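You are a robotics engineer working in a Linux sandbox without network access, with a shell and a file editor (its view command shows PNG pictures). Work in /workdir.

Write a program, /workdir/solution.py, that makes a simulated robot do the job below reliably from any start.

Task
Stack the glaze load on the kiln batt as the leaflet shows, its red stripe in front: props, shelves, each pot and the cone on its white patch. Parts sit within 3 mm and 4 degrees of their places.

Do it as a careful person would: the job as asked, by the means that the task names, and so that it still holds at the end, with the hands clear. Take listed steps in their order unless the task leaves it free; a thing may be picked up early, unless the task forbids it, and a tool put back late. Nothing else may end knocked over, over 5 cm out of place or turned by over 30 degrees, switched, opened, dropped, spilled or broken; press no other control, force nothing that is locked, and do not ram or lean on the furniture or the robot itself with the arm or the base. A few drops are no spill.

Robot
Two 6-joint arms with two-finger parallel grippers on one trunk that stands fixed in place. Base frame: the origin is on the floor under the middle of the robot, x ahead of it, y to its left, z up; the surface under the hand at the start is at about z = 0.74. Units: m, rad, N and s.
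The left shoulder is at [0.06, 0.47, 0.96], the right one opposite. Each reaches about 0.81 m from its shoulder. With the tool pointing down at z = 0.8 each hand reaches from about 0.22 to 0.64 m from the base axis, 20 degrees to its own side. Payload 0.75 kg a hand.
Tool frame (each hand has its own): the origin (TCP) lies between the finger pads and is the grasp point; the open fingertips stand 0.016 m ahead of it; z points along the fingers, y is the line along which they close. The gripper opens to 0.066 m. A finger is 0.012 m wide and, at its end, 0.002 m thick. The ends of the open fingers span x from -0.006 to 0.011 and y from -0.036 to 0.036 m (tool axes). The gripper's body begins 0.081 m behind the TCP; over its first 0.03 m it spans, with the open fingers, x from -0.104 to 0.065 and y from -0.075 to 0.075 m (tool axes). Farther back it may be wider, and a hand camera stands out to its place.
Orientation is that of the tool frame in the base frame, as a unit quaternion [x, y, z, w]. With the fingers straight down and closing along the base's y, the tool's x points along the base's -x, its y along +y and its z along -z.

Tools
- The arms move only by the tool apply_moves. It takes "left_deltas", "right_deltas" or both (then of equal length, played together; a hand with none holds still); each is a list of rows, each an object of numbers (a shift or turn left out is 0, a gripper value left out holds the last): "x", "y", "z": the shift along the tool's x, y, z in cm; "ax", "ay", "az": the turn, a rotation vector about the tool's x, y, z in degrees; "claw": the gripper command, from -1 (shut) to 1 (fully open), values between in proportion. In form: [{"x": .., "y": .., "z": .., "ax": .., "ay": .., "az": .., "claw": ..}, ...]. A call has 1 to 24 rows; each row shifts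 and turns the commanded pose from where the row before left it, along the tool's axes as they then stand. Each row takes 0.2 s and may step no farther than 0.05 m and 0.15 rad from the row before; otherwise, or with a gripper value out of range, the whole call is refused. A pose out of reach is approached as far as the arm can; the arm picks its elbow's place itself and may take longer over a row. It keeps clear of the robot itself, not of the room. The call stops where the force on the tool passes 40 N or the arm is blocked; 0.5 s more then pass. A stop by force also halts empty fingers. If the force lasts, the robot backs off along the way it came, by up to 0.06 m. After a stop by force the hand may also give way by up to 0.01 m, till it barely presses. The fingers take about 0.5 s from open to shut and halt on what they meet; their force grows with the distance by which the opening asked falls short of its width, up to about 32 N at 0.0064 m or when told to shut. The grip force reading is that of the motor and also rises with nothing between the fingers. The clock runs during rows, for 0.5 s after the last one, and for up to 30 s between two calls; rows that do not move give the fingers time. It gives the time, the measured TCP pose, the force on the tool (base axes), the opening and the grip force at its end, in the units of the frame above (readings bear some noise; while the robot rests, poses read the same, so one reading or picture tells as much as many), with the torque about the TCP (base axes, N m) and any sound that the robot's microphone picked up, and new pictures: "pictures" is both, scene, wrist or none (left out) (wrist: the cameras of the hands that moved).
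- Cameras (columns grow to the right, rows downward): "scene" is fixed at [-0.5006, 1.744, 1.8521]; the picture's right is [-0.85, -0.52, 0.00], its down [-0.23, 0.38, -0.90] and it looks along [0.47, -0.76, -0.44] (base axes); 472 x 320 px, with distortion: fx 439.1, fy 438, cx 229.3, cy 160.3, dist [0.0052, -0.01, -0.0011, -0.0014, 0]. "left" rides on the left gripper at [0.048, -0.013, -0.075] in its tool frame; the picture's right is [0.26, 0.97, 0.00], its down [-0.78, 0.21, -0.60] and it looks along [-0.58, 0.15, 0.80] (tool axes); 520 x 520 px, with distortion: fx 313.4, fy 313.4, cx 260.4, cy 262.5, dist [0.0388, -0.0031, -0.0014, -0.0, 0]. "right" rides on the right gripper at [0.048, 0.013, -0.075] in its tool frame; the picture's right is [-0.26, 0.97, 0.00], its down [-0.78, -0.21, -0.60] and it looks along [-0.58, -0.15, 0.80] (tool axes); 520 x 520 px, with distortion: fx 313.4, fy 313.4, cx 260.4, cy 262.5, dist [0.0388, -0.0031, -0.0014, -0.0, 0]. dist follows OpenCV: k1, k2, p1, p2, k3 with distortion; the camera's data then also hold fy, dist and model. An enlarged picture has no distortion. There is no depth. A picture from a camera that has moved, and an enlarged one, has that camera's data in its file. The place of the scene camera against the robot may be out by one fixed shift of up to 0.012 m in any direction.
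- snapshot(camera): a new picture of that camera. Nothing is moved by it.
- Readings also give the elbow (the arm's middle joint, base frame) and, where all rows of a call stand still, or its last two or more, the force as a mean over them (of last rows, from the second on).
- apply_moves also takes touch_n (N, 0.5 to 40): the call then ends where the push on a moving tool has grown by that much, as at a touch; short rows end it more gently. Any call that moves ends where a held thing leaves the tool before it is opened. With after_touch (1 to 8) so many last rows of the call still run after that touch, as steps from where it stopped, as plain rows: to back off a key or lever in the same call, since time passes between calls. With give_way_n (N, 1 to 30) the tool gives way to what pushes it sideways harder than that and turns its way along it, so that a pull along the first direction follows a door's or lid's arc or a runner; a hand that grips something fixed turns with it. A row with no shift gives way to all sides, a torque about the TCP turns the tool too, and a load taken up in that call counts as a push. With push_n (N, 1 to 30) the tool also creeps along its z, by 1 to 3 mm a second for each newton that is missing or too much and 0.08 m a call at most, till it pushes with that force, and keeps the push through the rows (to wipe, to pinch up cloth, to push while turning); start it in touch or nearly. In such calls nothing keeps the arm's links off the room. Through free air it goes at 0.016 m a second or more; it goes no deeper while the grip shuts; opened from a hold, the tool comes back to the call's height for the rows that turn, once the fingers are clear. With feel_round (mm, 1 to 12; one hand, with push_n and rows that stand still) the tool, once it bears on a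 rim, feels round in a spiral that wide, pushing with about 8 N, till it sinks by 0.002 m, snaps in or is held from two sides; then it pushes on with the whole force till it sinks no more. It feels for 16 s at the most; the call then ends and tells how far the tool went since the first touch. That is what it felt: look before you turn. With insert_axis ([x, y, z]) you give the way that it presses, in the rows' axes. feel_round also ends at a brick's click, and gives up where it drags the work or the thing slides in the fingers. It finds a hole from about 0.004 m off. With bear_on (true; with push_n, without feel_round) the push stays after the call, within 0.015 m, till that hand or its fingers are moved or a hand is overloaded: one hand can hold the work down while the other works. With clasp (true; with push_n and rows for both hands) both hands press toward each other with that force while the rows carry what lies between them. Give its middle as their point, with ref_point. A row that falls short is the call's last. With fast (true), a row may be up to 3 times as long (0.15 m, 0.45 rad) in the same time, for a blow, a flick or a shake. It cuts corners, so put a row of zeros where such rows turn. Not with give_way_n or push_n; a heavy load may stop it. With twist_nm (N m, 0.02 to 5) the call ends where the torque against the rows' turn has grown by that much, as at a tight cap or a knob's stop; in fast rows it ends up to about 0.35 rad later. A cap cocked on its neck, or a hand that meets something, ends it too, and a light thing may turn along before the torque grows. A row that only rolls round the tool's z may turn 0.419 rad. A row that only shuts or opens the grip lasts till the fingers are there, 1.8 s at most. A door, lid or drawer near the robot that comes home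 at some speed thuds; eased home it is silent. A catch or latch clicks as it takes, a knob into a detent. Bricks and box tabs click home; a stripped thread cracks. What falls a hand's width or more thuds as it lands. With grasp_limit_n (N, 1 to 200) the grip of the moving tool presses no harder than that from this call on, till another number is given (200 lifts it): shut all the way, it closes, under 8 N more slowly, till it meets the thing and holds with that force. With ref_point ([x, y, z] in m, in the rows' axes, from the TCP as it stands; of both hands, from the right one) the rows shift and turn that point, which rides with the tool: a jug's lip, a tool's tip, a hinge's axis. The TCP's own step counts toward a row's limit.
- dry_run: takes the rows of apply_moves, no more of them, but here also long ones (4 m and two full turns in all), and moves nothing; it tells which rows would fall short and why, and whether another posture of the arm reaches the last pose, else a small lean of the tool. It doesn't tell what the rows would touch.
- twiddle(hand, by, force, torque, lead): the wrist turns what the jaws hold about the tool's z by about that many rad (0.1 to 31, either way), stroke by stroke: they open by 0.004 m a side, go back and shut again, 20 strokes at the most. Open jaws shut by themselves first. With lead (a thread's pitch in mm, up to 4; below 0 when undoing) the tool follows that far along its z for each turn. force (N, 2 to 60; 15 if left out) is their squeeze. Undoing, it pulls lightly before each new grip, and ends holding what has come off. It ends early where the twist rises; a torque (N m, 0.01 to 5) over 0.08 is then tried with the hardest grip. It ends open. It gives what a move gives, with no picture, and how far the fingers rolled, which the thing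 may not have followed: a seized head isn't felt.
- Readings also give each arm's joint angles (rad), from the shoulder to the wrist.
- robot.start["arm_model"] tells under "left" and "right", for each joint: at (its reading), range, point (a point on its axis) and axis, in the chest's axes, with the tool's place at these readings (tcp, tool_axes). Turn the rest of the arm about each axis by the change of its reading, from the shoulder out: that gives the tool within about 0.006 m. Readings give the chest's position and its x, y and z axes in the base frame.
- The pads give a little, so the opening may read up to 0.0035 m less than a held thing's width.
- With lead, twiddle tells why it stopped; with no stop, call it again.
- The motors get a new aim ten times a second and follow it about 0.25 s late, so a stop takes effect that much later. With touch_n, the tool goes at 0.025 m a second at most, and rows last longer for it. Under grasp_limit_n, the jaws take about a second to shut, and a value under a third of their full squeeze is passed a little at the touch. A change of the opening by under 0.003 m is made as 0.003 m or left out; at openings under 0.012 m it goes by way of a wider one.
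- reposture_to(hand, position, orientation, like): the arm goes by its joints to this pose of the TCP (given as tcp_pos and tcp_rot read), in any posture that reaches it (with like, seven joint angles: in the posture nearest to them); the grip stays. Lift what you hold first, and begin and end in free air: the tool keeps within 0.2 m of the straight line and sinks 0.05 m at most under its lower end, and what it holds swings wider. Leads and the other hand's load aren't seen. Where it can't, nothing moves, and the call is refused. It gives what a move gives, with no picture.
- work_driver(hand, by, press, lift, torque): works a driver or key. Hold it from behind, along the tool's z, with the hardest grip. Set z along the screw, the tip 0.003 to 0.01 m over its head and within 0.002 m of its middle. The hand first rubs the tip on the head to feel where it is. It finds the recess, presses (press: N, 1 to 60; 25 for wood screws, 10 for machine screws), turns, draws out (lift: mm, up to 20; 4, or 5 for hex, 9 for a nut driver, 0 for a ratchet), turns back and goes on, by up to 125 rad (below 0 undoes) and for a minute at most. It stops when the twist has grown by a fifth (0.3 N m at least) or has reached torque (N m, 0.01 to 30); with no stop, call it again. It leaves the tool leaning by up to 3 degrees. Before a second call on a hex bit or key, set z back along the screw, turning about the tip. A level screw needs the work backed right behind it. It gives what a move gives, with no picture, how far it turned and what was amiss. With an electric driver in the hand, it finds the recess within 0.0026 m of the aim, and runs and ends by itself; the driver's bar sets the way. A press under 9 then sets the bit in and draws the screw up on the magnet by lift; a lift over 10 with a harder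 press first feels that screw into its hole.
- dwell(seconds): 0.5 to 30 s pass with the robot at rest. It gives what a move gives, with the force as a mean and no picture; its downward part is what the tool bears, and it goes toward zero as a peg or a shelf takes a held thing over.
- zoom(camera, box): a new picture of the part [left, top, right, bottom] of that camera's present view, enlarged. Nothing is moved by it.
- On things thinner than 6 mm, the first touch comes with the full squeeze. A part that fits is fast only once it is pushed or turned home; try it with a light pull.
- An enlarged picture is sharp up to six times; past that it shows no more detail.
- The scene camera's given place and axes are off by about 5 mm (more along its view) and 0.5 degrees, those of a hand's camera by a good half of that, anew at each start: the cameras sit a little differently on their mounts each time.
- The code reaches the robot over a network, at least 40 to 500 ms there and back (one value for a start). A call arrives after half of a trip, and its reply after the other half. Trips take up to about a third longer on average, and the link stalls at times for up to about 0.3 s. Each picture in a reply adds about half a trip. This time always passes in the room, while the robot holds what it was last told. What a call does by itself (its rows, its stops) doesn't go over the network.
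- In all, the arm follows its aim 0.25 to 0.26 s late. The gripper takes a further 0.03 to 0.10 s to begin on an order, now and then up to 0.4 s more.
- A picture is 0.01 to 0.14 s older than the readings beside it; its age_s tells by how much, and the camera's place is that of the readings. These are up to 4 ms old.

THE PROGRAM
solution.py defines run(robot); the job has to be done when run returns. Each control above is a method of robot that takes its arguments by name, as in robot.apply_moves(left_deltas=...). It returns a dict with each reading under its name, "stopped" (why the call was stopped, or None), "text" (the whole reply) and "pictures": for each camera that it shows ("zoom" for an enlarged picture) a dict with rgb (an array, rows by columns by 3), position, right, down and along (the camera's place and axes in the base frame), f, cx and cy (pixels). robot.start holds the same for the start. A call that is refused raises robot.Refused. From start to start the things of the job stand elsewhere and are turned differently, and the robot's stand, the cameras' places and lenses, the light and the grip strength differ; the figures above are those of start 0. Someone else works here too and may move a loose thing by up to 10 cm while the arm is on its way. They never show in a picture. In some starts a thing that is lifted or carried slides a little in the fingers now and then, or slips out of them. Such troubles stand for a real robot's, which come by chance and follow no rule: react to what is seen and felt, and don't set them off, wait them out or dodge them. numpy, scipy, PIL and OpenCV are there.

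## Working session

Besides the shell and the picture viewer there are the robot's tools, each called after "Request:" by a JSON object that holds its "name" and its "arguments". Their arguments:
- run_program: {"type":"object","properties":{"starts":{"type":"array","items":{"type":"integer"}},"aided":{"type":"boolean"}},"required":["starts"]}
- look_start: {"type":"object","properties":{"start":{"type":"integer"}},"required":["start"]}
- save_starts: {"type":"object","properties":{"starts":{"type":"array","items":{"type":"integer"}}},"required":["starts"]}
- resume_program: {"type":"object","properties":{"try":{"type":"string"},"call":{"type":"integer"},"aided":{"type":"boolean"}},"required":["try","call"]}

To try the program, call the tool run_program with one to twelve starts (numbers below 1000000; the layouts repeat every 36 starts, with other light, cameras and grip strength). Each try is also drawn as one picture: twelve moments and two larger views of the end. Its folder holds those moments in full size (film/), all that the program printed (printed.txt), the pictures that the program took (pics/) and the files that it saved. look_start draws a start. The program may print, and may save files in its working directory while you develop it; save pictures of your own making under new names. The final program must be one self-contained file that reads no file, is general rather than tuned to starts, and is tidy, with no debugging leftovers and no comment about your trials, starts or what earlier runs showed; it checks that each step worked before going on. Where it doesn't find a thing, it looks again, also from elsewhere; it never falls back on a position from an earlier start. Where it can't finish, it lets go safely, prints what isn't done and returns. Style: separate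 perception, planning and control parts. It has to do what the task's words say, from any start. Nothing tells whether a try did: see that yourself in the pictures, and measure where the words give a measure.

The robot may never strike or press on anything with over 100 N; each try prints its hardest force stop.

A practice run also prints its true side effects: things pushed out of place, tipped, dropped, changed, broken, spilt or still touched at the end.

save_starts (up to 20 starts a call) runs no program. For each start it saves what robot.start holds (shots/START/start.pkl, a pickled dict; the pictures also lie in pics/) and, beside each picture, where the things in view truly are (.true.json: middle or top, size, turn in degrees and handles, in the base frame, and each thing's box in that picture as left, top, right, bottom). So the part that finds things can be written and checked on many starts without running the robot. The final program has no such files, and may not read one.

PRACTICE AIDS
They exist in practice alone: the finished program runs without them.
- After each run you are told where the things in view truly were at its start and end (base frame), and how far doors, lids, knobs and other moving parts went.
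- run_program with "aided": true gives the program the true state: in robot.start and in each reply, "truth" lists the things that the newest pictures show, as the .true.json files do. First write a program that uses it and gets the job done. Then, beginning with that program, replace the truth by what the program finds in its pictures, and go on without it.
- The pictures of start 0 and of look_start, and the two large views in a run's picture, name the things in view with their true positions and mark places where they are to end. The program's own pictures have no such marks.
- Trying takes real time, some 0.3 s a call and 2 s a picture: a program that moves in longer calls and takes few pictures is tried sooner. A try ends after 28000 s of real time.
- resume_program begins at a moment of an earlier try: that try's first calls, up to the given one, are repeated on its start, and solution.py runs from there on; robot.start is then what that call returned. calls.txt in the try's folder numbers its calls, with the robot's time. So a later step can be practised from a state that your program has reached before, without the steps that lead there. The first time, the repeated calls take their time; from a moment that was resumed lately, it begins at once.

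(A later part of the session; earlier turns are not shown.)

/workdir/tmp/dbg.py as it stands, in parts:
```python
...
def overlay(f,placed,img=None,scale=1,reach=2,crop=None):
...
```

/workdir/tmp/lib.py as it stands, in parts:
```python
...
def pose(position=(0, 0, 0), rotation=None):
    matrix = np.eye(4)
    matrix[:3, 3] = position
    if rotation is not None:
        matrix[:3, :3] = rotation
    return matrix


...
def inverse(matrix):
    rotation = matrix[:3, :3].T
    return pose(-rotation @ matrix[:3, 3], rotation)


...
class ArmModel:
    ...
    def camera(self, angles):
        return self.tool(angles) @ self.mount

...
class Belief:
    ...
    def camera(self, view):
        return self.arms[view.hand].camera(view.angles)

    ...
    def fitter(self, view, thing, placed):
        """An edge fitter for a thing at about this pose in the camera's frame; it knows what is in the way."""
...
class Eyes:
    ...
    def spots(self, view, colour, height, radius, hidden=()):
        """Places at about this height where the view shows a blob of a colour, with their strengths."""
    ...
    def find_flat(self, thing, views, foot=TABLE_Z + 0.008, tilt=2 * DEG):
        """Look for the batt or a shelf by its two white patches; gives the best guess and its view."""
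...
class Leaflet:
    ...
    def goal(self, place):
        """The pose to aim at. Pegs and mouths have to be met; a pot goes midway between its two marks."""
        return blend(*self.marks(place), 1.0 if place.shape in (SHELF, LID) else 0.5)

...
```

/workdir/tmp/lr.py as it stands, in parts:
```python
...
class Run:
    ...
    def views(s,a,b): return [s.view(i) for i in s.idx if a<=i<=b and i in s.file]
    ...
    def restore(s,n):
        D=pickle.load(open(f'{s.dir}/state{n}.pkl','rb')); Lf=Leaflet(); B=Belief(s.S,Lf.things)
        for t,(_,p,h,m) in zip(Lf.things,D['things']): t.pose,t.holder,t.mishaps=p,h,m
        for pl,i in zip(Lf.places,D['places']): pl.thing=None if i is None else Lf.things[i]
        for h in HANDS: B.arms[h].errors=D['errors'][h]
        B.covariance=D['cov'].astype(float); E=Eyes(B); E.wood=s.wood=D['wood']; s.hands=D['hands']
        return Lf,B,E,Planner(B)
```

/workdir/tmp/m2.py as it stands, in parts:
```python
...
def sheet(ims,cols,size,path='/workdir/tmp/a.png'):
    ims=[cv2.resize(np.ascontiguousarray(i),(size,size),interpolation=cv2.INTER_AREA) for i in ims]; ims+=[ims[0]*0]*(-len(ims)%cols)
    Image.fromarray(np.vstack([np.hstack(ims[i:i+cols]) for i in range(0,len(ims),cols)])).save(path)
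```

Request:
{"name": "run_program", "arguments": {"starts": [76,114,81,91,130,102,105,136], "aided": true}}

```text
start 76: the program ran to its end; ended at 1260 s after 591 calls; force stops 0; side effects: none; picture: runs/016_start76/film.png
truly, at the start (base frame, m): kiln batt with a red stripe middle [0.505, -0.05, 0.763], turned -90.0 degrees; kiln prop middle [0.462, 0.356, 0.772], turned -116.0 degrees; kiln prop middle [0.455, 0.22, 0.784], turned -90.0 degrees; kiln prop middle [0.455, 0.16, 0.784], turned -90.0 degrees; kiln prop middle [0.468, 0.104, 0.784], turned 12.0 degrees; half shelf middle [0.625, 0.19, 0.757], turned -90.0 degrees; half shelf middle [0.535, 0.19, 0.757], turned -90.0 degrees; pink tea cup middle [0.436, -0.29, 0.774], turned 127.0 degrees; green tea cup middle [0.483, -0.194, 0.774], turned -6.0 degrees; blue bud vase middle [0.547, -0.452, 0.775], turned -21.0 degrees; yellow bud vase middle [0.696, -0.383, 0.787], turned 45.0 degrees; purple ink pot middle [0.547, -0.21, 0.769], turned -90.0 degrees; ink pot lid middle [0.545, -0.295, 0.765], turned -90.0 degrees; witness cone middle [0.472, -0.453, 0.772], turned 48.0 degrees; ware board middle [0.575, -0.05, 0.746], turned -90.0 degrees
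truly, at the end (base frame, m): kiln batt with a red stripe middle [0.299, -0.012, 0.751], turned -90.0 degrees; kiln prop middle [0.265, -0.086, 0.786], turned 144.0 degrees; kiln prop middle [0.266, 0.062, 0.786], turned -131.0 degrees; kiln prop middle [0.333, -0.087, 0.786], turned -108.0 degrees; kiln prop middle [0.334, 0.061, 0.786], turned 4.0 degrees; half shelf middle [0.266, -0.013, 0.815], turned -90.0 degrees; half shelf middle [0.334, -0.014, 0.815], turned -90.0 degrees; pink tea cup middle [0.333, -0.013, 0.776], turned 143.0 degrees; green tea cup middle [0.265, -0.013, 0.776], turned -3.0 degrees; blue bud vase middle [0.334, 0.018, 0.855], turned 30.0 degrees; yellow bud vase middle [0.334, -0.044, 0.855], turned 96.0 degrees; purple ink pot middle [0.266, 0.018, 0.837], turned -118.0 degrees; ink pot lid middle [0.267, 0.018, 0.86], turned -46.0 degrees; witness cone middle [0.265, -0.044, 0.849], turned -90.0 degrees; carton leaflet middle [0.62, 0.686, 0.873], turned 180.0 degrees
The load is stacked.

start 114: the program ran to its end; ended at 1347 s after 572 calls; force stops 0; side effects: none; picture: runs/016_start114/film.png
truly, at the start (base frame, m): kiln batt with a red stripe middle [0.446, 0.021, 0.763], turned -13.0 degrees; kiln prop middle [0.415, 0.434, 0.754], turned -3.0 degrees; kiln prop middle [0.405, 0.27, 0.784], turned -90.0 degrees; kiln prop middle [0.405, 0.21, 0.784], turned -90.0 degrees; kiln prop middle [0.405, 0.15, 0.784], turned -90.0 degrees; half shelf middle [0.596, 0.227, 0.757], turned -81.0 degrees; half shelf middle [0.485, 0.24, 0.757], turned -90.0 degrees; pink tea cup middle [0.347, -0.232, 0.767], turned 58.0 degrees; green tea cup middle [0.374, -0.147, 0.774], turned -85.0 degrees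; blue bud vase middle [0.438, -0.425, 0.775], turned 131.0 degrees; yellow bud vase middle [0.522, -0.462, 0.761], turned -6.0 degrees; purple ink pot middle [0.496, -0.112, 0.769], turned -3.0 degrees; ink pot lid middle [0.454, -0.229, 0.765], turned -144.0 degrees; witness cone middle [0.425, -0.311, 0.781], turned 103.0 degrees; ware board middle [0.525, 0.0, 0.746], turned -90.0 degrees
truly, at the end (base frame, m): kiln batt with a red stripe middle [0.282, 0.009, 0.751], turned -91.0 degrees; kiln prop middle [0.246, -0.065, 0.786], turned -4.0 degrees; kiln prop middle [0.249, 0.083, 0.786], turned -138.0 degrees; kiln prop middle [0.314, -0.066, 0.786], turned -103.0 degrees; kiln prop middle [0.317, 0.082, 0.786], turned -111.0 degrees; half shelf middle [0.249, 0.01, 0.815], turned 89.0 degrees; half shelf middle [0.317, 0.008, 0.815], turned -91.0 degrees; pink tea cup middle [0.314, 0.009, 0.776], turned 1.0 degrees; green tea cup middle [0.247, 0.01, 0.776], turned -138.0 degrees; blue bud vase middle [0.318, 0.039, 0.855], turned 177.0 degrees; yellow bud vase middle [0.316, -0.022, 0.855], turned 171.0 degrees; purple ink pot middle [0.249, 0.041, 0.837], turned -116.0 degrees; ink pot lid middle [0.249, 0.041, 0.86], turned -158.0 degrees; witness cone middle [0.248, -0.022, 0.849], turned -90.0 degrees; carton leaflet middle [0.57, 0.736, 0.873], turned 180.0 degrees
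The load is stacked.

start 81: the program ran to its end; ended at 1455 s after 650 calls; force stops 0; side effects: none; picture: runs/016_start81/film.png
truly, at the start (base frame, m): kiln batt with a red stripe middle [0.51, 0.154, 0.763], turned -90.0 degrees; kiln prop middle [0.447, 0.57, 0.754], turned -175.0 degrees; kiln prop middle [0.459, 0.424, 0.784], turned -90.0 degrees; kiln prop middle [0.459, 0.364, 0.784], turned -90.0 degrees; kiln prop middle [0.459, 0.304, 0.784], turned -90.0 degrees; half shelf middle [0.684, 0.399, 0.757], turned 98.0 degrees; half shelf middle [0.539, 0.394, 0.757], turned -90.0 degrees; pink tea cup middle [0.362, -0.006, 0.762], turned 68.0 degrees; green tea cup middle [0.373, 0.083, 0.762], turned -67.0 degrees; blue bud vase middle [0.507, -0.205, 0.787], turned 16.0 degrees; yellow bud vase middle [0.577, -0.251, 0.775], turned -159.0 degrees; purple ink pot middle [0.552, -0.006, 0.769], turned -90.0 degrees; ink pot lid middle [0.55, -0.091, 0.765], turned -90.0 degrees; witness cone middle [0.471, -0.271, 0.769], turned 168.0 degrees; ware board middle [0.58, 0.154, 0.746], turned -90.0 degrees
truly, at the end (base frame, m): kiln batt with a red stripe middle [0.299, 0.013, 0.751], turned -89.0 degrees; kiln prop middle [0.266, -0.06, 0.786], turned -89.0 degrees; kiln prop middle [0.264, 0.088, 0.786], turned -149.0 degrees; kiln prop middle [0.334, -0.061, 0.786], turned -145.0 degrees; kiln prop middle [0.333, 0.087, 0.786], turned -126.0 degrees; half shelf middle [0.265, 0.014, 0.815], turned 90.0 degrees; half shelf middle [0.334, 0.013, 0.815], turned 91.0 degrees; pink tea cup middle [0.333, 0.013, 0.776], turned 6.0 degrees; blue bud vase middle [0.334, 0.045, 0.855], turned 48.0 degrees; yellow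 bud vase middle [0.335, -0.017, 0.855], turned -114.0 degrees; purple ink pot middle [0.266, 0.044, 0.837], turned -81.0 degrees; ink pot lid middle [0.266, 0.044, 0.86], turned -18.0 degrees; witness cone middle [0.265, -0.018, 0.849], turned -88.0 degrees
The load is stacked.

start 91: the program ran to its end; ended at 1295 s after 592 calls; force stops 0; side effects: none; picture: runs/016_start91/film.png
truly, at the start (base frame, m): kiln batt with a red stripe middle [0.467, 0.006, 0.763], turned -30.0 degrees; kiln prop middle [0.414, 0.4, 0.772], turned -92.0 degrees; kiln prop middle [0.399, 0.267, 0.784], turned -90.0 degrees; kiln prop middle [0.407, 0.207, 0.784], turned 114.0 degrees; kiln prop middle [0.399, 0.147, 0.784], turned -90.0 degrees; half shelf middle [0.569, 0.238, 0.757], turned -90.0 degrees; half shelf middle [0.479, 0.238, 0.757], turned -90.0 degrees; pink tea cup middle [0.371, -0.249, 0.774], turned -141.0 degrees; green tea cup middle [0.312, -0.158, 0.762], turned -154.0 degrees; blue bud vase middle [0.413, -0.377, 0.787], turned -177.0 degrees; yellow bud vase middle [0.518, -0.372, 0.787], turned 178.0 degrees; purple ink pot middle [0.491, -0.162, 0.769], turned -90.0 degrees; ink pot lid middle [0.516, -0.248, 0.765], turned -19.0 degrees; witness cone middle [0.405, -0.328, 0.781], turned -90.0 degrees; ware board middle [0.519, -0.002, 0.746], turned -90.0 degrees
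truly, at the end (base frame, m): kiln batt with a red stripe middle [0.288, 0.012, 0.751], turned -89.0 degrees; kiln prop middle [0.256, -0.062, 0.786], turned -96.0 degrees; kiln prop middle [0.254, 0.086, 0.786], turned -115.0 degrees; kiln prop middle [0.323, -0.061, 0.786], turned 85.0 degrees; kiln prop middle [0.322, 0.086, 0.786], turned -93.0 degrees; half shelf middle [0.255, 0.012, 0.815], turned -89.0 degrees; half shelf middle [0.323, 0.012, 0.815], turned -90.0 degrees; pink tea cup middle [0.322, 0.013, 0.776], turned -145.0 degrees; green tea cup middle [0.255, 0.013, 0.776], turned 167.0 degrees; blue bud vase middle [0.323, 0.044, 0.855], turned -180.0 degrees; yellow bud vase middle [0.323, -0.019, 0.855], turned -102.0 degrees; purple ink pot middle [0.254, 0.042, 0.837], turned -123.0 degrees; ink pot lid middle [0.254, 0.042, 0.86], turned 12.0 degrees; witness cone middle [0.255, -0.02, 0.849], turned -89.0 degrees; carton leaflet middle [0.57, 0.736, 0.873], turned 180.0 degrees
The load is stacked.

start 130: the program ran to its end; ended at 1221 s after 504 calls; force stops 0; side effects: none; picture: runs/016_start130/film.png
truly, at the start (base frame, m): kiln batt with a red stripe middle [0.505, -0.05, 0.763], turned -90.0 degrees; kiln prop middle [0.461, 0.323, 0.784], turned -163.0 degrees; kiln prop middle [0.455, 0.22, 0.784], turned -90.0 degrees; kiln prop middle [0.475, 0.149, 0.784], turned -118.0 degrees; kiln prop middle [0.455, 0.1, 0.784], turned -90.0 degrees; half shelf middle [0.625, 0.19, 0.757], turned -90.0 degrees; half shelf middle [0.535, 0.19, 0.757], turned -90.0 degrees; pink tea cup middle [0.356, -0.267, 0.762], turned -69.0 degrees; green tea cup middle [0.38, 0.023, 0.762], turned -16.0 degrees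; blue bud vase middle [0.398, -0.362, 0.775], turned -135.0 degrees; yellow bud vase middle [0.561, -0.463, 0.775], turned 6.0 degrees; purple ink pot middle [0.547, -0.21, 0.769], turned -90.0 degrees; ink pot lid middle [0.626, -0.297, 0.765], turned 72.0 degrees; ware board middle [0.575, -0.05, 0.746], turned -90.0 degrees
truly, at the end (base frame, m): kiln batt with a red stripe middle [0.316, -0.009, 0.751], turned -92.0 degrees; kiln prop middle [0.279, -0.082, 0.786], turned 106.0 degrees; kiln prop middle [0.285, 0.066, 0.786], turned -113.0 degrees; kiln prop middle [0.347, -0.085, 0.786], turned -154.0 degrees; kiln prop middle [0.353, 0.063, 0.786], turned -74.0 degrees; half shelf middle [0.283, -0.009, 0.815], turned -92.0 degrees; half shelf middle [0.35, -0.012, 0.815], turned -92.0 degrees; pink tea cup middle [0.349, -0.011, 0.776], turned -61.0 degrees; green tea cup middle [0.281, -0.009, 0.776], turned 60.0 degrees; blue bud vase middle [0.351, 0.021, 0.855], turned -88.0 degrees; yellow bud vase middle [0.349, -0.042, 0.855], turned 87.0 degrees; purple ink pot middle [0.284, 0.022, 0.837], turned -128.0 degrees; ink pot lid middle [0.284, 0.023, 0.86], turned 162.0 degrees; witness cone middle [0.28, -0.039, 0.849], turned -91.0 degrees; carton leaflet middle [0.62, 0.686, 0.873], turned 180.0 degrees
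The load is stacked.

start 102: the program ran to its end; ended at 1242 s after 573 calls; force stops 0; side effects: none; picture: runs/016_start102/film.png
truly, at the start (base frame, m): kiln batt with a red stripe middle [0.446, -0.035, 0.763], turned -71.0 degrees; kiln prop middle [0.398, 0.351, 0.772], turned -4.0 degrees; kiln prop middle [0.39, 0.219, 0.784], turned 130.0 degrees; kiln prop middle [0.407, 0.165, 0.784], turned -91.0 degrees; kiln prop middle [0.406, 0.105, 0.784], turned -91.0 degrees; half shelf middle [0.577, 0.193, 0.757], turned -91.0 degrees; half shelf middle [0.487, 0.194, 0.757], turned -91.0 degrees; pink tea cup middle [0.407, -0.29, 0.774], turned -91.0 degrees; green tea cup middle [0.321, -0.215, 0.764], turned -95.0 degrees; blue bud vase middle [0.49, -0.416, 0.787], turned -129.0 degrees; yellow bud vase middle [0.632, -0.364, 0.787], turned -116.0 degrees; purple ink pot middle [0.495, -0.206, 0.769], turned -91.0 degrees; ink pot lid middle [0.492, -0.291, 0.765], turned -91.0 degrees; witness cone middle [0.395, -0.449, 0.772], turned -163.0 degrees; ware board middle [0.524, -0.047, 0.746], turned -91.0 degrees
truly, at the end (base frame, m): kiln batt with a red stripe middle [0.297, 0.001, 0.751], turned -90.0 degrees; kiln prop middle [0.264, -0.073, 0.786], turned -52.0 degrees; kiln prop middle [0.263, 0.075, 0.786], turned 108.0 degrees; kiln prop middle [0.332, -0.072, 0.786], turned -102.0 degrees; kiln prop middle [0.331, 0.076, 0.786], turned -105.0 degrees; half shelf middle [0.264, 0.0, 0.815], turned -89.0 degrees; half shelf middle [0.332, 0.002, 0.815], turned -90.0 degrees; pink tea cup middle [0.331, 0.001, 0.776], turned -73.0 degrees; blue bud vase middle [0.332, 0.032, 0.855], turned -75.0 degrees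; yellow bud vase middle [0.332, -0.029, 0.855], turned -55.0 degrees; purple ink pot middle [0.263, 0.031, 0.837], turned -114.0 degrees; ink pot lid middle [0.263, 0.031, 0.86], turned -63.0 degrees; witness cone middle [0.264, -0.031, 0.849], turned -90.0 degrees; carton leaflet middle [0.57, 0.686, 0.873], turned 180.0 degrees
The load is stacked.

start 105: the program ran to its end; ended at 999 s after 421 calls; force stops 0; side effects: none; picture: runs/016_start105/film.png
truly, at the start (base frame, m): kiln batt with a red stripe middle [0.449, 0.045, 0.763], turned 7.0 degrees; kiln prop middle [0.398, 0.419, 0.754], turned 174.0 degrees; kiln prop middle [0.405, 0.27, 0.784], turned -90.0 degrees; kiln prop middle [0.405, 0.21, 0.784], turned -90.0 degrees; kiln prop middle [0.405, 0.15, 0.784], turned -90.0 degrees; half shelf middle [0.575, 0.24, 0.757], turned -90.0 degrees; half shelf middle [0.485, 0.24, 0.757], turned -90.0 degrees; pink tea cup middle [0.41, -0.245, 0.774], turned -90.0 degrees; green tea cup middle [0.342, -0.19, 0.762], turned -100.0 degrees; blue bud vase middle [0.421, -0.411, 0.775], turned -27.0 degrees; yellow bud vase middle [0.334, -0.389, 0.775], turned -65.0 degrees; purple ink pot middle [0.488, -0.188, 0.769], turned -111.0 degrees; ink pot lid middle [0.631, -0.25, 0.765], turned 24.0 degrees; witness cone middle [0.397, -0.331, 0.781], turned 155.0 degrees; ware board middle [0.525, 0.0, 0.746], turned -90.0 degrees
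truly, at the end (base frame, m): kiln batt with a red stripe middle [0.294, 0.0, 0.751], turned -90.0 degrees; kiln prop middle [0.26, -0.074, 0.786], turned -48.0 degrees; kiln prop middle [0.261, 0.074, 0.786], turned -131.0 degrees; kiln prop middle [0.327, -0.074, 0.786], turned -113.0 degrees; kiln prop middle [0.329, 0.073, 0.786], turned -91.0 degrees; half shelf middle [0.575, 0.24, 0.757], turned -90.0 degrees; half shelf middle [0.485, 0.24, 0.757], turned -90.0 degrees; pink tea cup middle [0.41, -0.245, 0.774], turned -90.0 degrees; green tea cup middle [0.258, 0.001, 0.776], turned -138.0 degrees; blue bud vase middle [0.421, -0.411, 0.775], turned -27.0 degrees; yellow bud vase middle [0.334, -0.389, 0.775], turned -65.0 degrees; purple ink pot middle [0.488, -0.188, 0.769], turned -111.0 degrees; ink pot lid middle [0.631, -0.25, 0.765], turned 24.0 degrees; witness cone middle [0.397, -0.331, 0.781], turned 155.0 degrees; carton leaflet middle [0.57, 0.736, 0.873], turned 180.0 degrees
Not done, because the green cup isn't where it was. Not in place: green cup, pink cup, half shelf, half shelf, blue vase, yellow vase, ink pot, cone, lid.

start 136: the program ran to its end; ended at 1301 s after 614 calls; force stops 0; side effects: none; picture: runs/016_start136/film.png
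truly, at the start (base frame, m): kiln batt with a red stripe middle [0.505, 0.1, 0.763], turned -90.0 degrees; kiln prop middle [0.451, 0.514, 0.754], turned 175.0 degrees; kiln prop middle [0.455, 0.37, 0.784], turned -90.0 degrees; kiln prop middle [0.455, 0.31, 0.784], turned -90.0 degrees; kiln prop middle [0.455, 0.25, 0.784], turned -90.0 degrees; half shelf middle [0.625, 0.34, 0.757], turned -90.0 degrees; half shelf middle [0.535, 0.34, 0.757], turned -90.0 degrees; pink tea cup middle [0.365, 0.014, 0.762], turned -67.0 degrees; green tea cup middle [0.43, -0.075, 0.774], turned -17.0 degrees; blue bud vase middle [0.585, -0.209, 0.787], turned 157.0 degrees; yellow bud vase middle [0.695, -0.215, 0.787], turned -32.0 degrees; purple ink pot middle [0.529, -0.057, 0.769], turned 135.0 degrees; ink pot lid middle [0.619, -0.131, 0.765], turned 78.0 degrees; witness cone middle [0.464, -0.31, 0.769], turned 119.0 degrees; ware board middle [0.575, 0.1, 0.746], turned -90.0 degrees
truly, at the end (base frame, m): kiln batt with a red stripe middle [0.316, -0.011, 0.751], turned -89.0 degrees; kiln prop middle [0.284, -0.086, 0.786], turned 83.0 degrees; kiln prop middle [0.281, 0.062, 0.786], turned -132.0 degrees; kiln prop middle [0.352, -0.085, 0.786], turned -147.0 degrees; kiln prop middle [0.349, 0.063, 0.786], turned -129.0 degrees; half shelf middle [0.283, -0.013, 0.815], turned -89.0 degrees; half shelf middle [0.351, -0.01, 0.815], turned -89.0 degrees; pink tea cup middle [0.349, -0.01, 0.776], turned -104.0 degrees; green tea cup middle [0.282, -0.011, 0.776], turned -26.0 degrees; blue bud vase middle [0.351, 0.021, 0.855], turned -170.0 degrees; yellow bud vase middle [0.352, -0.04, 0.855], turned 6.0 degrees; purple ink pot middle [0.282, 0.018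, 0.837], turned 139.0 degrees; ink pot lid middle [0.282, 0.018, 0.86], turned 125.0 degrees; witness cone middle [0.284, -0.043, 0.849], turned -88.0 degrees
The load is stacked.
```

```bash
cd /workdir; cat > tmp/sum.sh <<'E'
#!/bin/bash
# sum.sh RUN : troubles of each start
for d in /workdir/runs/$1_start*; do echo "== ${d##*start} $(tail -1 $d/dev.txt)"; grep -E "SETBACK|STOPPED|REFUSED|OFF|Traceback|Error" $d/dev.txt | sed -E 's/ [0-9]+s\]/]/; s/ yaw[-0-9.]+ fit/ fit/' | cut -c1-110 | awk '{k=$2 $3 $4 $5 $6; if(k!=p||$2=="OFF")print; p=k}' | head -${2:-12}; done
E
chmod +x tmp/sum.sh; tmp/sum.sh 016; grep -n "green" runs/016_start105/dev.txt | cut -c1-140 | head -24
```

```text
== 102 [573 1242s] cpu 92.914896939
== 105 [421 999s] cpu 105.08692207
[254] STOPPED stopped in row 8 (left hand): the held thing left the tool; the comman
[255] SETBACK the left arm stopped short: stopped in row 8 (left hand): th
[341] OFF green cup [-2.9  4.2 -8.8] tilt3.6 fit3.38 TRUE [-2.  1.  0.] T0 Y-48
[344] SETBACK the green cup isn't where it was
[345] OFF green cup [-3.1  5.  -8. ] tilt4.0 fit3.29 TRUE [-2.  1.  0.] T0 Y-48
[347] SETBACK the green cup isn't where it was
[347] OFF green cup [-3.   5.  -7.9] tilt4.0 fit3.28 TRUE [-2.  1.  0.] T0 Y-48
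[351] SETBACK the green cup isn't where it was
[352] OFF green cup [-2.9  4.8 -7.7] tilt3.9 fit3.19 TRUE [-2.  1.  0.] T0 Y-48
[355] SETBACK the green cup isn't where it was
[355] OFF green cup [-2.9  4.8 -7.7] tilt3.9 fit3.18 TRUE [-2.  1.  0.] T0 Y-48
[357] SETBACK the green cup isn't where it was
== 114 [572 1346s] cpu 87.90033088
[282] SETBACK the pink cup isn't where it was
[297] SETBACK the pink cup sits in the fingers in an unknown way
[369] STOPPED stopped in row 7 (left hand): the held thing left the tool; the comman
[370] SETBACK the left arm stopped short: stopped in row 7 (left hand): th
[496] OFF ink pot [ 0.2 -0.7  0.1] tilt0.3 fit0.47 TRUE [ 0.5 -0.6 -0. ] T0 Y-38
== 130 [504 1221s] cpu 79.322895588
[405] OFF ink pot [ 0.5 -1.4  0.1] tilt0.2 fit0.50 TRUE [ 0.9 -1.1 -0. ] T0 Y-37
== 136 [614 1301s] cpu 101.815587095
[238] SETBACK the prop sits in the fingers in an unknown way
[239] STOPPED stopped in row 1 (left hand): the held thing left the tool; the comman
[240] SETBACK the left arm stopped short: stopped in row 1 (left hand): th
[284] STOPPED stopped in row 12 (left hand): the held thing left the tool; the comma
[285] SETBACK the left arm stopped short: stopped in row 12 (left hand): t
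[345] STOPPED stopped in row 5 (right hand): the held thing left the tool; the comma
[346] SETBACK the right arm stopped short: stopped in row 5 (right hand): 
[507] OFF yellow vase [1.9 0.8 0.5] tilt0.2 fit0.71 TRUE [ 1.5  1.4 -0. ] T0 Y98
== 76 [591 1260s] cpu 90.22504244
[379] OFF yellow vase [1.8 0.5 0.5] tilt0.2 fit0.64 TRUE [ 1.  0. -0.] T0 Y-167
[406] OFF yellow vase [1.7 0.3 0.4] tilt0.2 fit0.59 TRUE [ 1.  0. -0.] T0 Y-163
[429] OFF yellow vase [ 1.8 -0.6  0.5] tilt0.2 fit0.66 TRUE [ 1. -1. -0.] T0 Y-174
[465] OFF ink pot [-0.6 -1.7  0.6] tilt0.1 fit0.64 TRUE [ 0. -2. -0.] T0 Y-31
[507] OFF cone [ 0.1  1.5 -0.4] tilt6.8 fit1.77 TRUE [-1.  0. -0.] T0 Y-120
[508] SETBACK the cone isn't where it was
[508] OFF cone [ 0.   1.5 -0.4] tilt6.8 fit1.77 TRUE [-1.  0. -0.] T0 Y-120
[516] SETBACK the cone sits in the fingers in an unknown way
== 81 [650 1455s] cpu 101.613385359
[162] SETBACK the fingers missed the batt
[167] SETBACK the batt isn't where it was
[339] STOPPED stopped in row 5 (left hand): the held thing left the tool; the comman
[340] SETBACK the left arm stopped short: stopped in row 5 (left hand): th
[427] STOPPED stopped in row 4 (left hand): the held thing left the tool; the comman
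[428] SETBACK the left arm stopped short: stopped in row 4 (left hand): th
[563] OFF ink pot [-0.7 -0.9 -0. ] tilt0.2 fit0.45 TRUE [ 0.5 -0.4 -0. ] T0 Y18
[605] OFF cone [ 0.7 -0.2 -0.2] tilt0.1 fit0.77 TRUE [ 0.5  0.6 -0. ] T0 Y-1
== 91 [592 1295s] cpu 76.736763042
[14] SETBACK the batt is nowhere to be seen
[331] SETBACK the pink cup has slid in the fingers
[465] OFF yellow vase [ 1.5 -0.4  0.4] tilt0.2 fit0.53 TRUE [ 1.5  0.4 -0. ] T0 Y-11
6:[23 67s]   found green cup [ 336 -190  762] tilt0 yaw-7 err[-6.2  0.4  0. ] T0 Y-10
112:[320 646s] located 0.84 green cup [ 336 -189  763] tilt0 yaw-7 err[-6.4  0.5  0.6] T0 Y-10
113:[320 646s] reach right lean-7 w52 green cup [ 336 -189  763] tilt0 yaw-7 err[-6.4  0.5  0.6] T0 Y-10
118:[341 682s] located 0.51 green cup [252   4 768] tilt4 yaw-42 err[-5.6  3.1 -8.4] T0 Y-48
119:[341 682s] OFF green cup [-2.9  4.2 -8.8] tilt3.6 yaw-41.1 fit3.38 TRUE [-2.  1.  0.] T0 Y-48
120:[341 682s] reach left lean-7 w52 green cup [252   4 768] tilt4 yaw-42 err[-5.6  3.1 -8.4] T0 Y-48
121:[344 694s] SETBACK the green cup isn't where it was
122:[345 695s] OFF green cup [-3.1  5.  -8. ] tilt4.0 yaw-42.0 fit3.29 TRUE [-2.  1.  0.] T0 Y-48
123:[345 695s] reach left lean0 w52 green cup [252   5 768] tilt4 yaw-43 err[-5.8  3.7 -7.6] T0 Y-48
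124:[347 705s] SETBACK the green cup isn't where it was
125:[347 705s] OFF green cup [-3.   5.  -7.9] tilt4.0 yaw-42.1 fit3.28 TRUE [-2.  1.  0.] T0 Y-48
126:[347 705s] reach right lean-14 w52 green cup [252   5 768] tilt4 yaw-43 err[-5.9  3.7 -7.5] T0 Y-48
127:[351 721s] SETBACK the green cup isn't where it was
128:[352 723s] OFF green cup [-2.9  4.8 -7.7] tilt3.9 yaw-42.1 fit3.19 TRUE [-2.  1.  0.] T0 Y-48
129:[352 723s] reach left lean7 w52 green cup [252   5 769] tilt4 yaw-43 err[-5.6  3.7 -7.3] T0 Y-48
130:[355 736s] SETBACK the green cup isn't where it was
131:[355 736s] OFF green cup [-2.9  4.8 -7.7] tilt3.9 yaw-42.1 fit3.18 TRUE [-2.  1.  0.] T0 Y-48
132:[355 736s] reach left lean0 w52 green cup [252   5 769] tilt4 yaw-43 err[-5.7  3.7 -7.3] T0 Y-48
133:[357 744s] SETBACK the green cup isn't where it was
134:[357 744s] OFF green cup [-2.9  4.8 -7.7] tilt3.9 yaw-42.1 fit3.18 TRUE [-2.  1.  0.] T0 Y-48
135:[357 744s] reach right lean14 w52 green cup [252   5 769] tilt4 yaw-43 err[-5.7  3.7 -7.3] T0 Y-48
136:[360 758s] SETBACK the green cup isn't where it was
137:[360 758s] OFF green cup [-2.9  4.9 -7.7] tilt3.9 yaw-42.0 fit3.18 TRUE [-2.  1.  0.] T0 Y-48
138:[360 758s] reach left lean14 w52 green cup [252   5 769] tilt4 yaw-43 err[-5.6  3.7 -7.3] T0 Y-48
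```

```bash
cd /workdir; sed -n 113,118p runs/016_start105/dev.txt | cut -c1-120; ls runs/016_start105 | tr '\n' ' '; python3 - <<'E'
import sys; sys.path.insert(0,'tmp')
from lr import *
R=Run('016_start105'); Lf,B,E,P=R.restore(344)
x=[t for t in Lf.things if t.name=='green cup'][0]
V=R.views(338,344); print([v.n for v in V]); ims=[]
G=Lf.goal(Lf.places[4])@pose((-.002,.001,0))
for v in V[-4:]:
    for p in (x.pose,G):
        X=inverse(B.camera(v))@p; f=B.fitter(v,x,X); ims.append(overlay(f,X,scale=2,crop=1.7))
sheet(ims,4,300)
print([(l[0],l[5],l[6]) for l in R.L if 'green' in l[3] and l[0]>320][:22])
E
```

```text
[320 646s] reach right lean-7 w52 green cup [ 336 -189  763] tilt0 yaw-7 err[-6.4  0.5  0.6] T0 Y-10
[324 654s]   at grasp [0.3 0.2 0. ] share 0.82 open 66.0
[325 656s]   shut 48.0 19.4
[337 672s]   lined [-0.2  0.4  1.3] calls 9
[338 674s]   open moved [-0.  -1.3  0.5]
[341 682s] located 0.51 green cup [252   4 768] tilt4 yaw-42 err[-5.6  3.1 -8.4] T0 Y-48
calls.txt dev.pkl dev.txt film film.png pics printed.txt solution.py state255.pkl state344.pkl state347.pkl state351.pkl state355.pkl state357.pkl state360.pkl state363.pkl state364.pkl state367.pkl state370.pkl state372.pkl state375.pkl state378.pkl state380.pkl state383.pkl state386.pkl state387.pkl state389.pkl state391.pkl state392.pkl state395.pkl state397.pkl state400.pkl state404.pkl state406.pkl state408.pkl state412.pkl state415.pkl state419.pkl [340, 341, 343, 344]
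[(321, np.float64(0.91), 211), (322, np.float64(0.82), 176), (326, np.float64(0.69), 189), (327, np.float64(0.82), 185), (328, np.float64(0.86), 188), (337, np.float64(0.88), 185), (340, np.float64(0.52), 211), (341, np.float64(0.49), 219), (343, np.float64(0.46), 211), (344, np.float64(0.35), 175), (347, np.float64(0.36), 219), (350, np.float64(0.47), 211), (351, np.float64(0.34), 211), (355, np.float64(0.34), 219), (357, np.float64(0.4), 215), (360, np.float64(0.23), 219), (363, np.float64(0.32), 219), (364, np.float64(0.36), 220), (366, np.float64(0.48), 211), (367, np.float64(0.31), 211), (369, np.float64(0.45), 211), (370, np.float64(0.4), 176)]
```

View /workdir/tmp/a.png

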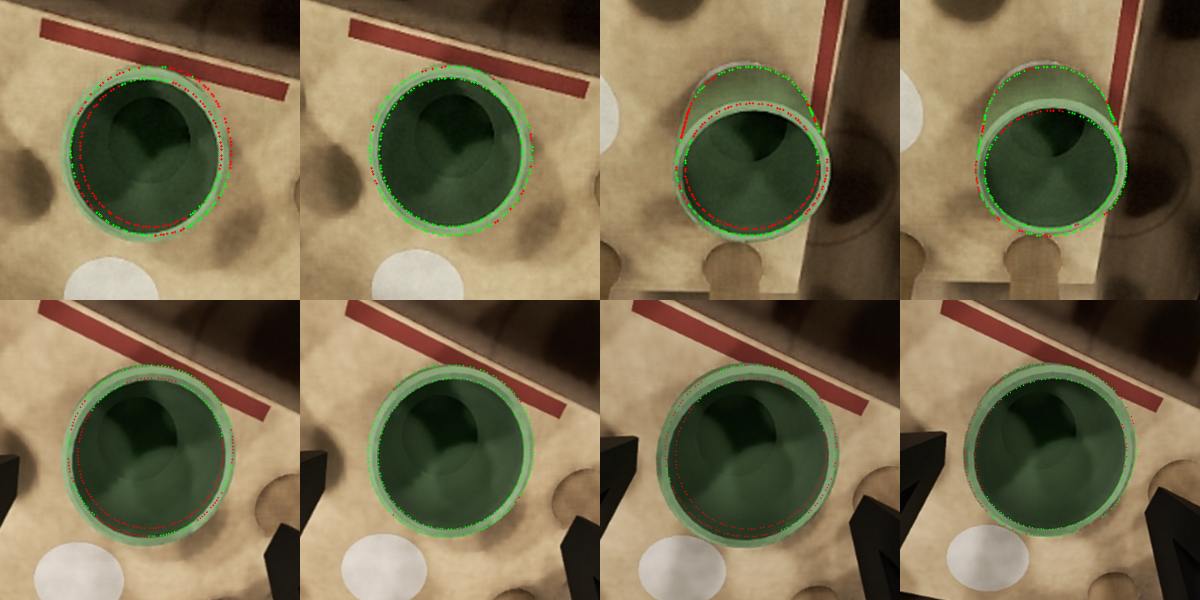

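```bash
cd /workdir; grep -B7 -A3 "missed the batt" runs/016_start81/dev.txt | cut -c1-130; grep -A16 "located.*pink" runs/016_start114/dev.txt | head -22| cut -c1-130; grep "cone" runs/016_start76/dev.txt | cut -c1-130; python3 - <<'E'
import sys; sys.path.insert(0,'tmp')
from lr import *
R=Run('016_start91'); Lf,B,E,P=R.restore(14)
V=R.views(0,14)
for v in V:
    g,_=E.find_flat(Lf.batt,[v]); print(v.n,v.hand,round(g.score,2),g.pose is not None and (g.pose[:3,3]*1e3).round(),[(round(float(s),2),(q[:2]*1e3).round()) for s,q in E.spots(v,'white',.762,.019) if abs(q[1])<.12 and abs(q[0]-.46)<.1])
sheet([v.rgb for v in V if v.n in (4,5,6,7,8,9,10)],3,330)
E
```

```text
[142 317s]   shut 11.6 32.7
[150 326s] AGAIN batt 3
[153 333s] sighted batt [317   3 750] tilt0 yaw-5 err[ 1.1 -0.9 -1.4] T0 Y-4
[153 333s] PULL to [311.7  10.6 740. ] -1
[153 333s] reach left lean0 w12 batt [317   3 750] tilt0 yaw-5 err[ 1.1 -0.9 -1.4] T0 Y-4
[161 350s]   at grasp [-0.4 -0.2 -0.8] share 0.07 open 27.5
[162 351s]   shut 0.0 26.1
[162 351s] SETBACK the fingers missed the batt
[165 355s] PULL to [311.7  10.7 740. ] -1
[165 355s] reach left lean0 w12 batt [317   3 750] tilt0 yaw-5 err[58.2 10.1 -1.4] T0 Y-4
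[167 359s] SETBACK the batt isn't where it was
[280 647s] located 0.76 pink cup [ 353 -235  759] tilt22 yaw152 err[ 7.2 -2.8 -8.4] T20 Y148
[280 647s] reach right lean-14 w52 pink cup [ 353 -235  759] tilt22 yaw152 err[ 7.2 -2.8 -8.4] T20 Y148
[282 656s] SETBACK the pink cup isn't where it was
[285 664s] located 0.78 pink cup [ 352 -236  762] tilt22 yaw176 err[ 6.1 -3.7 -4.8] T20 Y148
[285 664s] reach right lean7 w52 pink cup [ 352 -236  762] tilt22 yaw176 err[ 6.1 -3.7 -4.8] T20 Y148
[287 672s] SETBACK the pink cup isn't where it was
[291 686s] located 0.74 pink cup [ 351 -237  767] tilt20 yaw-159 err[ 5.3 -4.9 -0.4] T20 Y148
[291 686s] reach right lean-7 w52 pink cup [ 351 -237  767] tilt20 yaw-159 err[ 5.3 -4.9 -0.4] T20 Y148
[295 697s]   at grasp [-0.8 -0.9 -1.2] share 0.64 open 65.7
[296 698s]   shut 49.9 20.6
[297 700s] SETBACK the pink cup sits in the fingers in an unknown way
[312 718s]   touch [0.1 0.8 9.1] [-4.2, -1.7, 11.6]
[314 720s]   open moved [-0.5  0.1 -0.1]
[315 722s] AGAIN pink cup 3
[317 729s] located 0.78 pink cup [ 350 -242  762] tilt0 yaw18 err[ 5.1 -4.7 -0.2] T0 Y145
[319 738s] located 0.79 pink cup [ 350 -242  762] tilt0 yaw17 err[ 5.  -4.7  0. ] T0 Y145
[319 738s] reach right lean0 w52 pink cup [ 350 -242  762] tilt0 yaw17 err[ 5.  -4.7  0. ] T0 Y145
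[323 746s]   at grasp [-0.9 -0.1 -0.7] share 0.73 open 66.0
[324 747s]   shut 47.7 21.3
[333 764s]   lined [-0.2 -0.   1.1] calls 6
[334 766s]   open moved [0.  0.1 0.6]
[337 774s] located 0.00 pink cup [323   5 776] tilt0 yaw-32 err[ 9.2 -4.1 -0.5] T0 Y91
[26 93s]   found cone [ 484 -451  773] tilt30 yaw-99 err[12.4  1.6  0.9] T33 Y138
[487 1018s] located 0.68 cone [ 485 -451  772] tilt29 yaw-97 err[13.4  2.3 -0.1] T32 Y138
[487 1018s] reach right lean7 w28 cone [ 485 -451  772] tilt29 yaw-97 err[13.4  2.3 -0.1] T32 Y138
[507 1060s] located 0.58 cone [272 -44 848] tilt7 yaw-2 err[ 7.6 -0.6 -0.6] T0 Y-120
[507 1060s] OFF cone [ 0.1  1.5 -0.4] tilt6.8 yaw-1.9 fit1.77 TRUE [-1.  0. -0.] T0 Y-120
[507 1060s] reach right lean14 w28 cone [272 -44 848] tilt7 yaw-2 err[ 7.6 -0.6 -0.6] T0 Y-120
[508 1065s] SETBACK the cone isn't where it was
[508 1065s] OFF cone [ 0.   1.5 -0.4] tilt6.8 yaw-1.9 fit1.77 TRUE [-1.  0. -0.] T0 Y-120
[508 1065s] reach right lean-21 w28 cone [272 -44 848] tilt7 yaw-2 err[ 7.6 -0.6 -0.6] T0 Y-120
[516 1084s] SETBACK the cone sits in the fingers in an unknown way
[530 1100s] AGAIN cone 3
[534 1114s] located 0.76 cone [274 -42 849] tilt0 yaw-118 err[ 9.1  1.2 -0. ] T0 Y-120
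[536 1124s] located 0.73 cone [274 -42 849] tilt0 yaw-116 err[9.2 1.  0.1] T0 Y-120
[536 1124s] reach left lean-7 w28 cone [274 -42 849] tilt0 yaw-116 err[9.2 1.  0.1] T0 Y-120
[557 1174s] located 0.00 cone [274 -43 849] tilt0 yaw-1 err[ 9.4  1.5 -0. ] T0 Y0
[557 1174s] SITS cone [ 0.4 -0.2 -0. ] tilt0.1 yaw-0.8 fit0.24 TRUE [ 0. -1. -0.] T0 Y0
[590 1255s]    end cone [ 0.7 -0.4  0.1] tilt0.3 yaw0.4 fit0.25 TRUE [ 0. -1. -0.] T0 Y0 0
4 right 0.7 [444.  19. 746.] [(0.65, array([418., -12.])), (0.62, array([448.,  48.]))]
5 right 0.8 [446.  12. 754.] [(0.68, array([427., -12.])), (0.49, array([460.,  57.])), (0.15, array([379., -84.]))]
6 right 0.5 False []
7 right 0.5 False []
8 right 0.5 False []
10 left 0.5 False []
11 left 0.5 False []
12 left 0.5 False []
13 left 0.5 False [(0.51, array([484.,  12.])), (0.19, array([382.,  87.]))]
14 left 0.75 [453.   0. 747.] [(0.62, array([433., -33.])), (0.55, array([463.,  27.]))]
```

View /workdir/tmp/a.png

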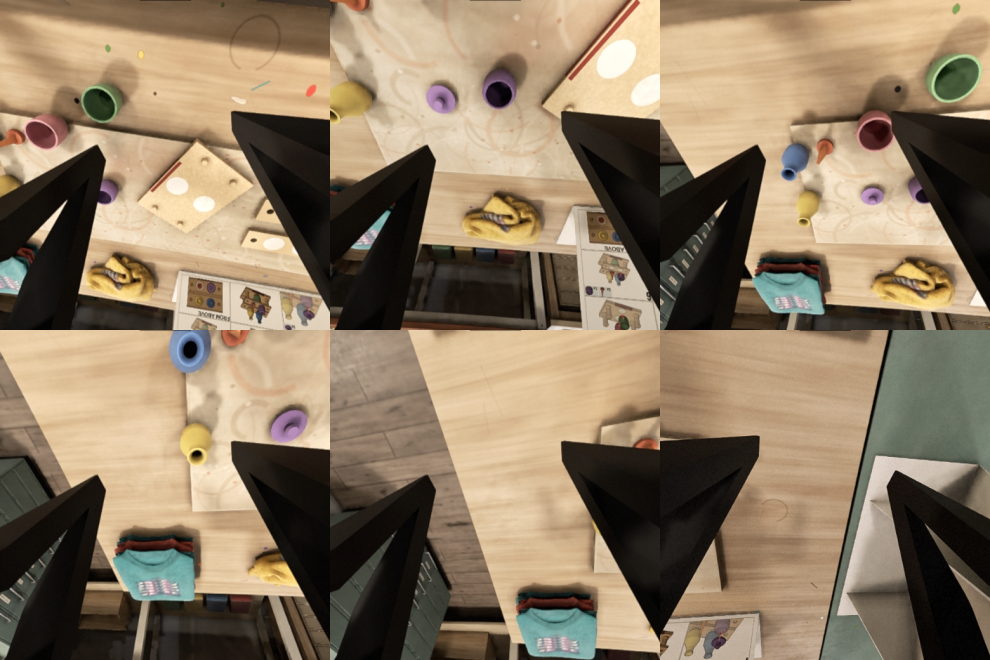

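```bash
cd /workdir; ls; wc -l src/*.py; cat build.sh
```

```text
build.sh
pics
runs
shots
solution.py
src
start0
tmp
   173 src/00_head.py
   227 src/10_shapes.py
    81 src/11_dims.py
   208 src/20_view.py
   210 src/30_belief.py
   346 src/40_eyes.py
   134 src/48_leaflet.py
   346 src/50_plan.py
   143 src/55_haul.py
   130 src/60_hand.py
   348 src/70_skills.py
   239 src/80_job.py
  2585 total
#!/bin/sh
# ./build.sh -> tmp/lib.py only ; ./build.sh final -> solution.py ; ./build.sh FILE -> solution.py + FILE appended
cd /workdir; cat src/*.py > tmp/lib.py
if [ "$1" = final ]; then cp tmp/lib.py solution.py; elif [ -n "$1" ]; then cat tmp/lib.py "$@" > solution.py; fi
```

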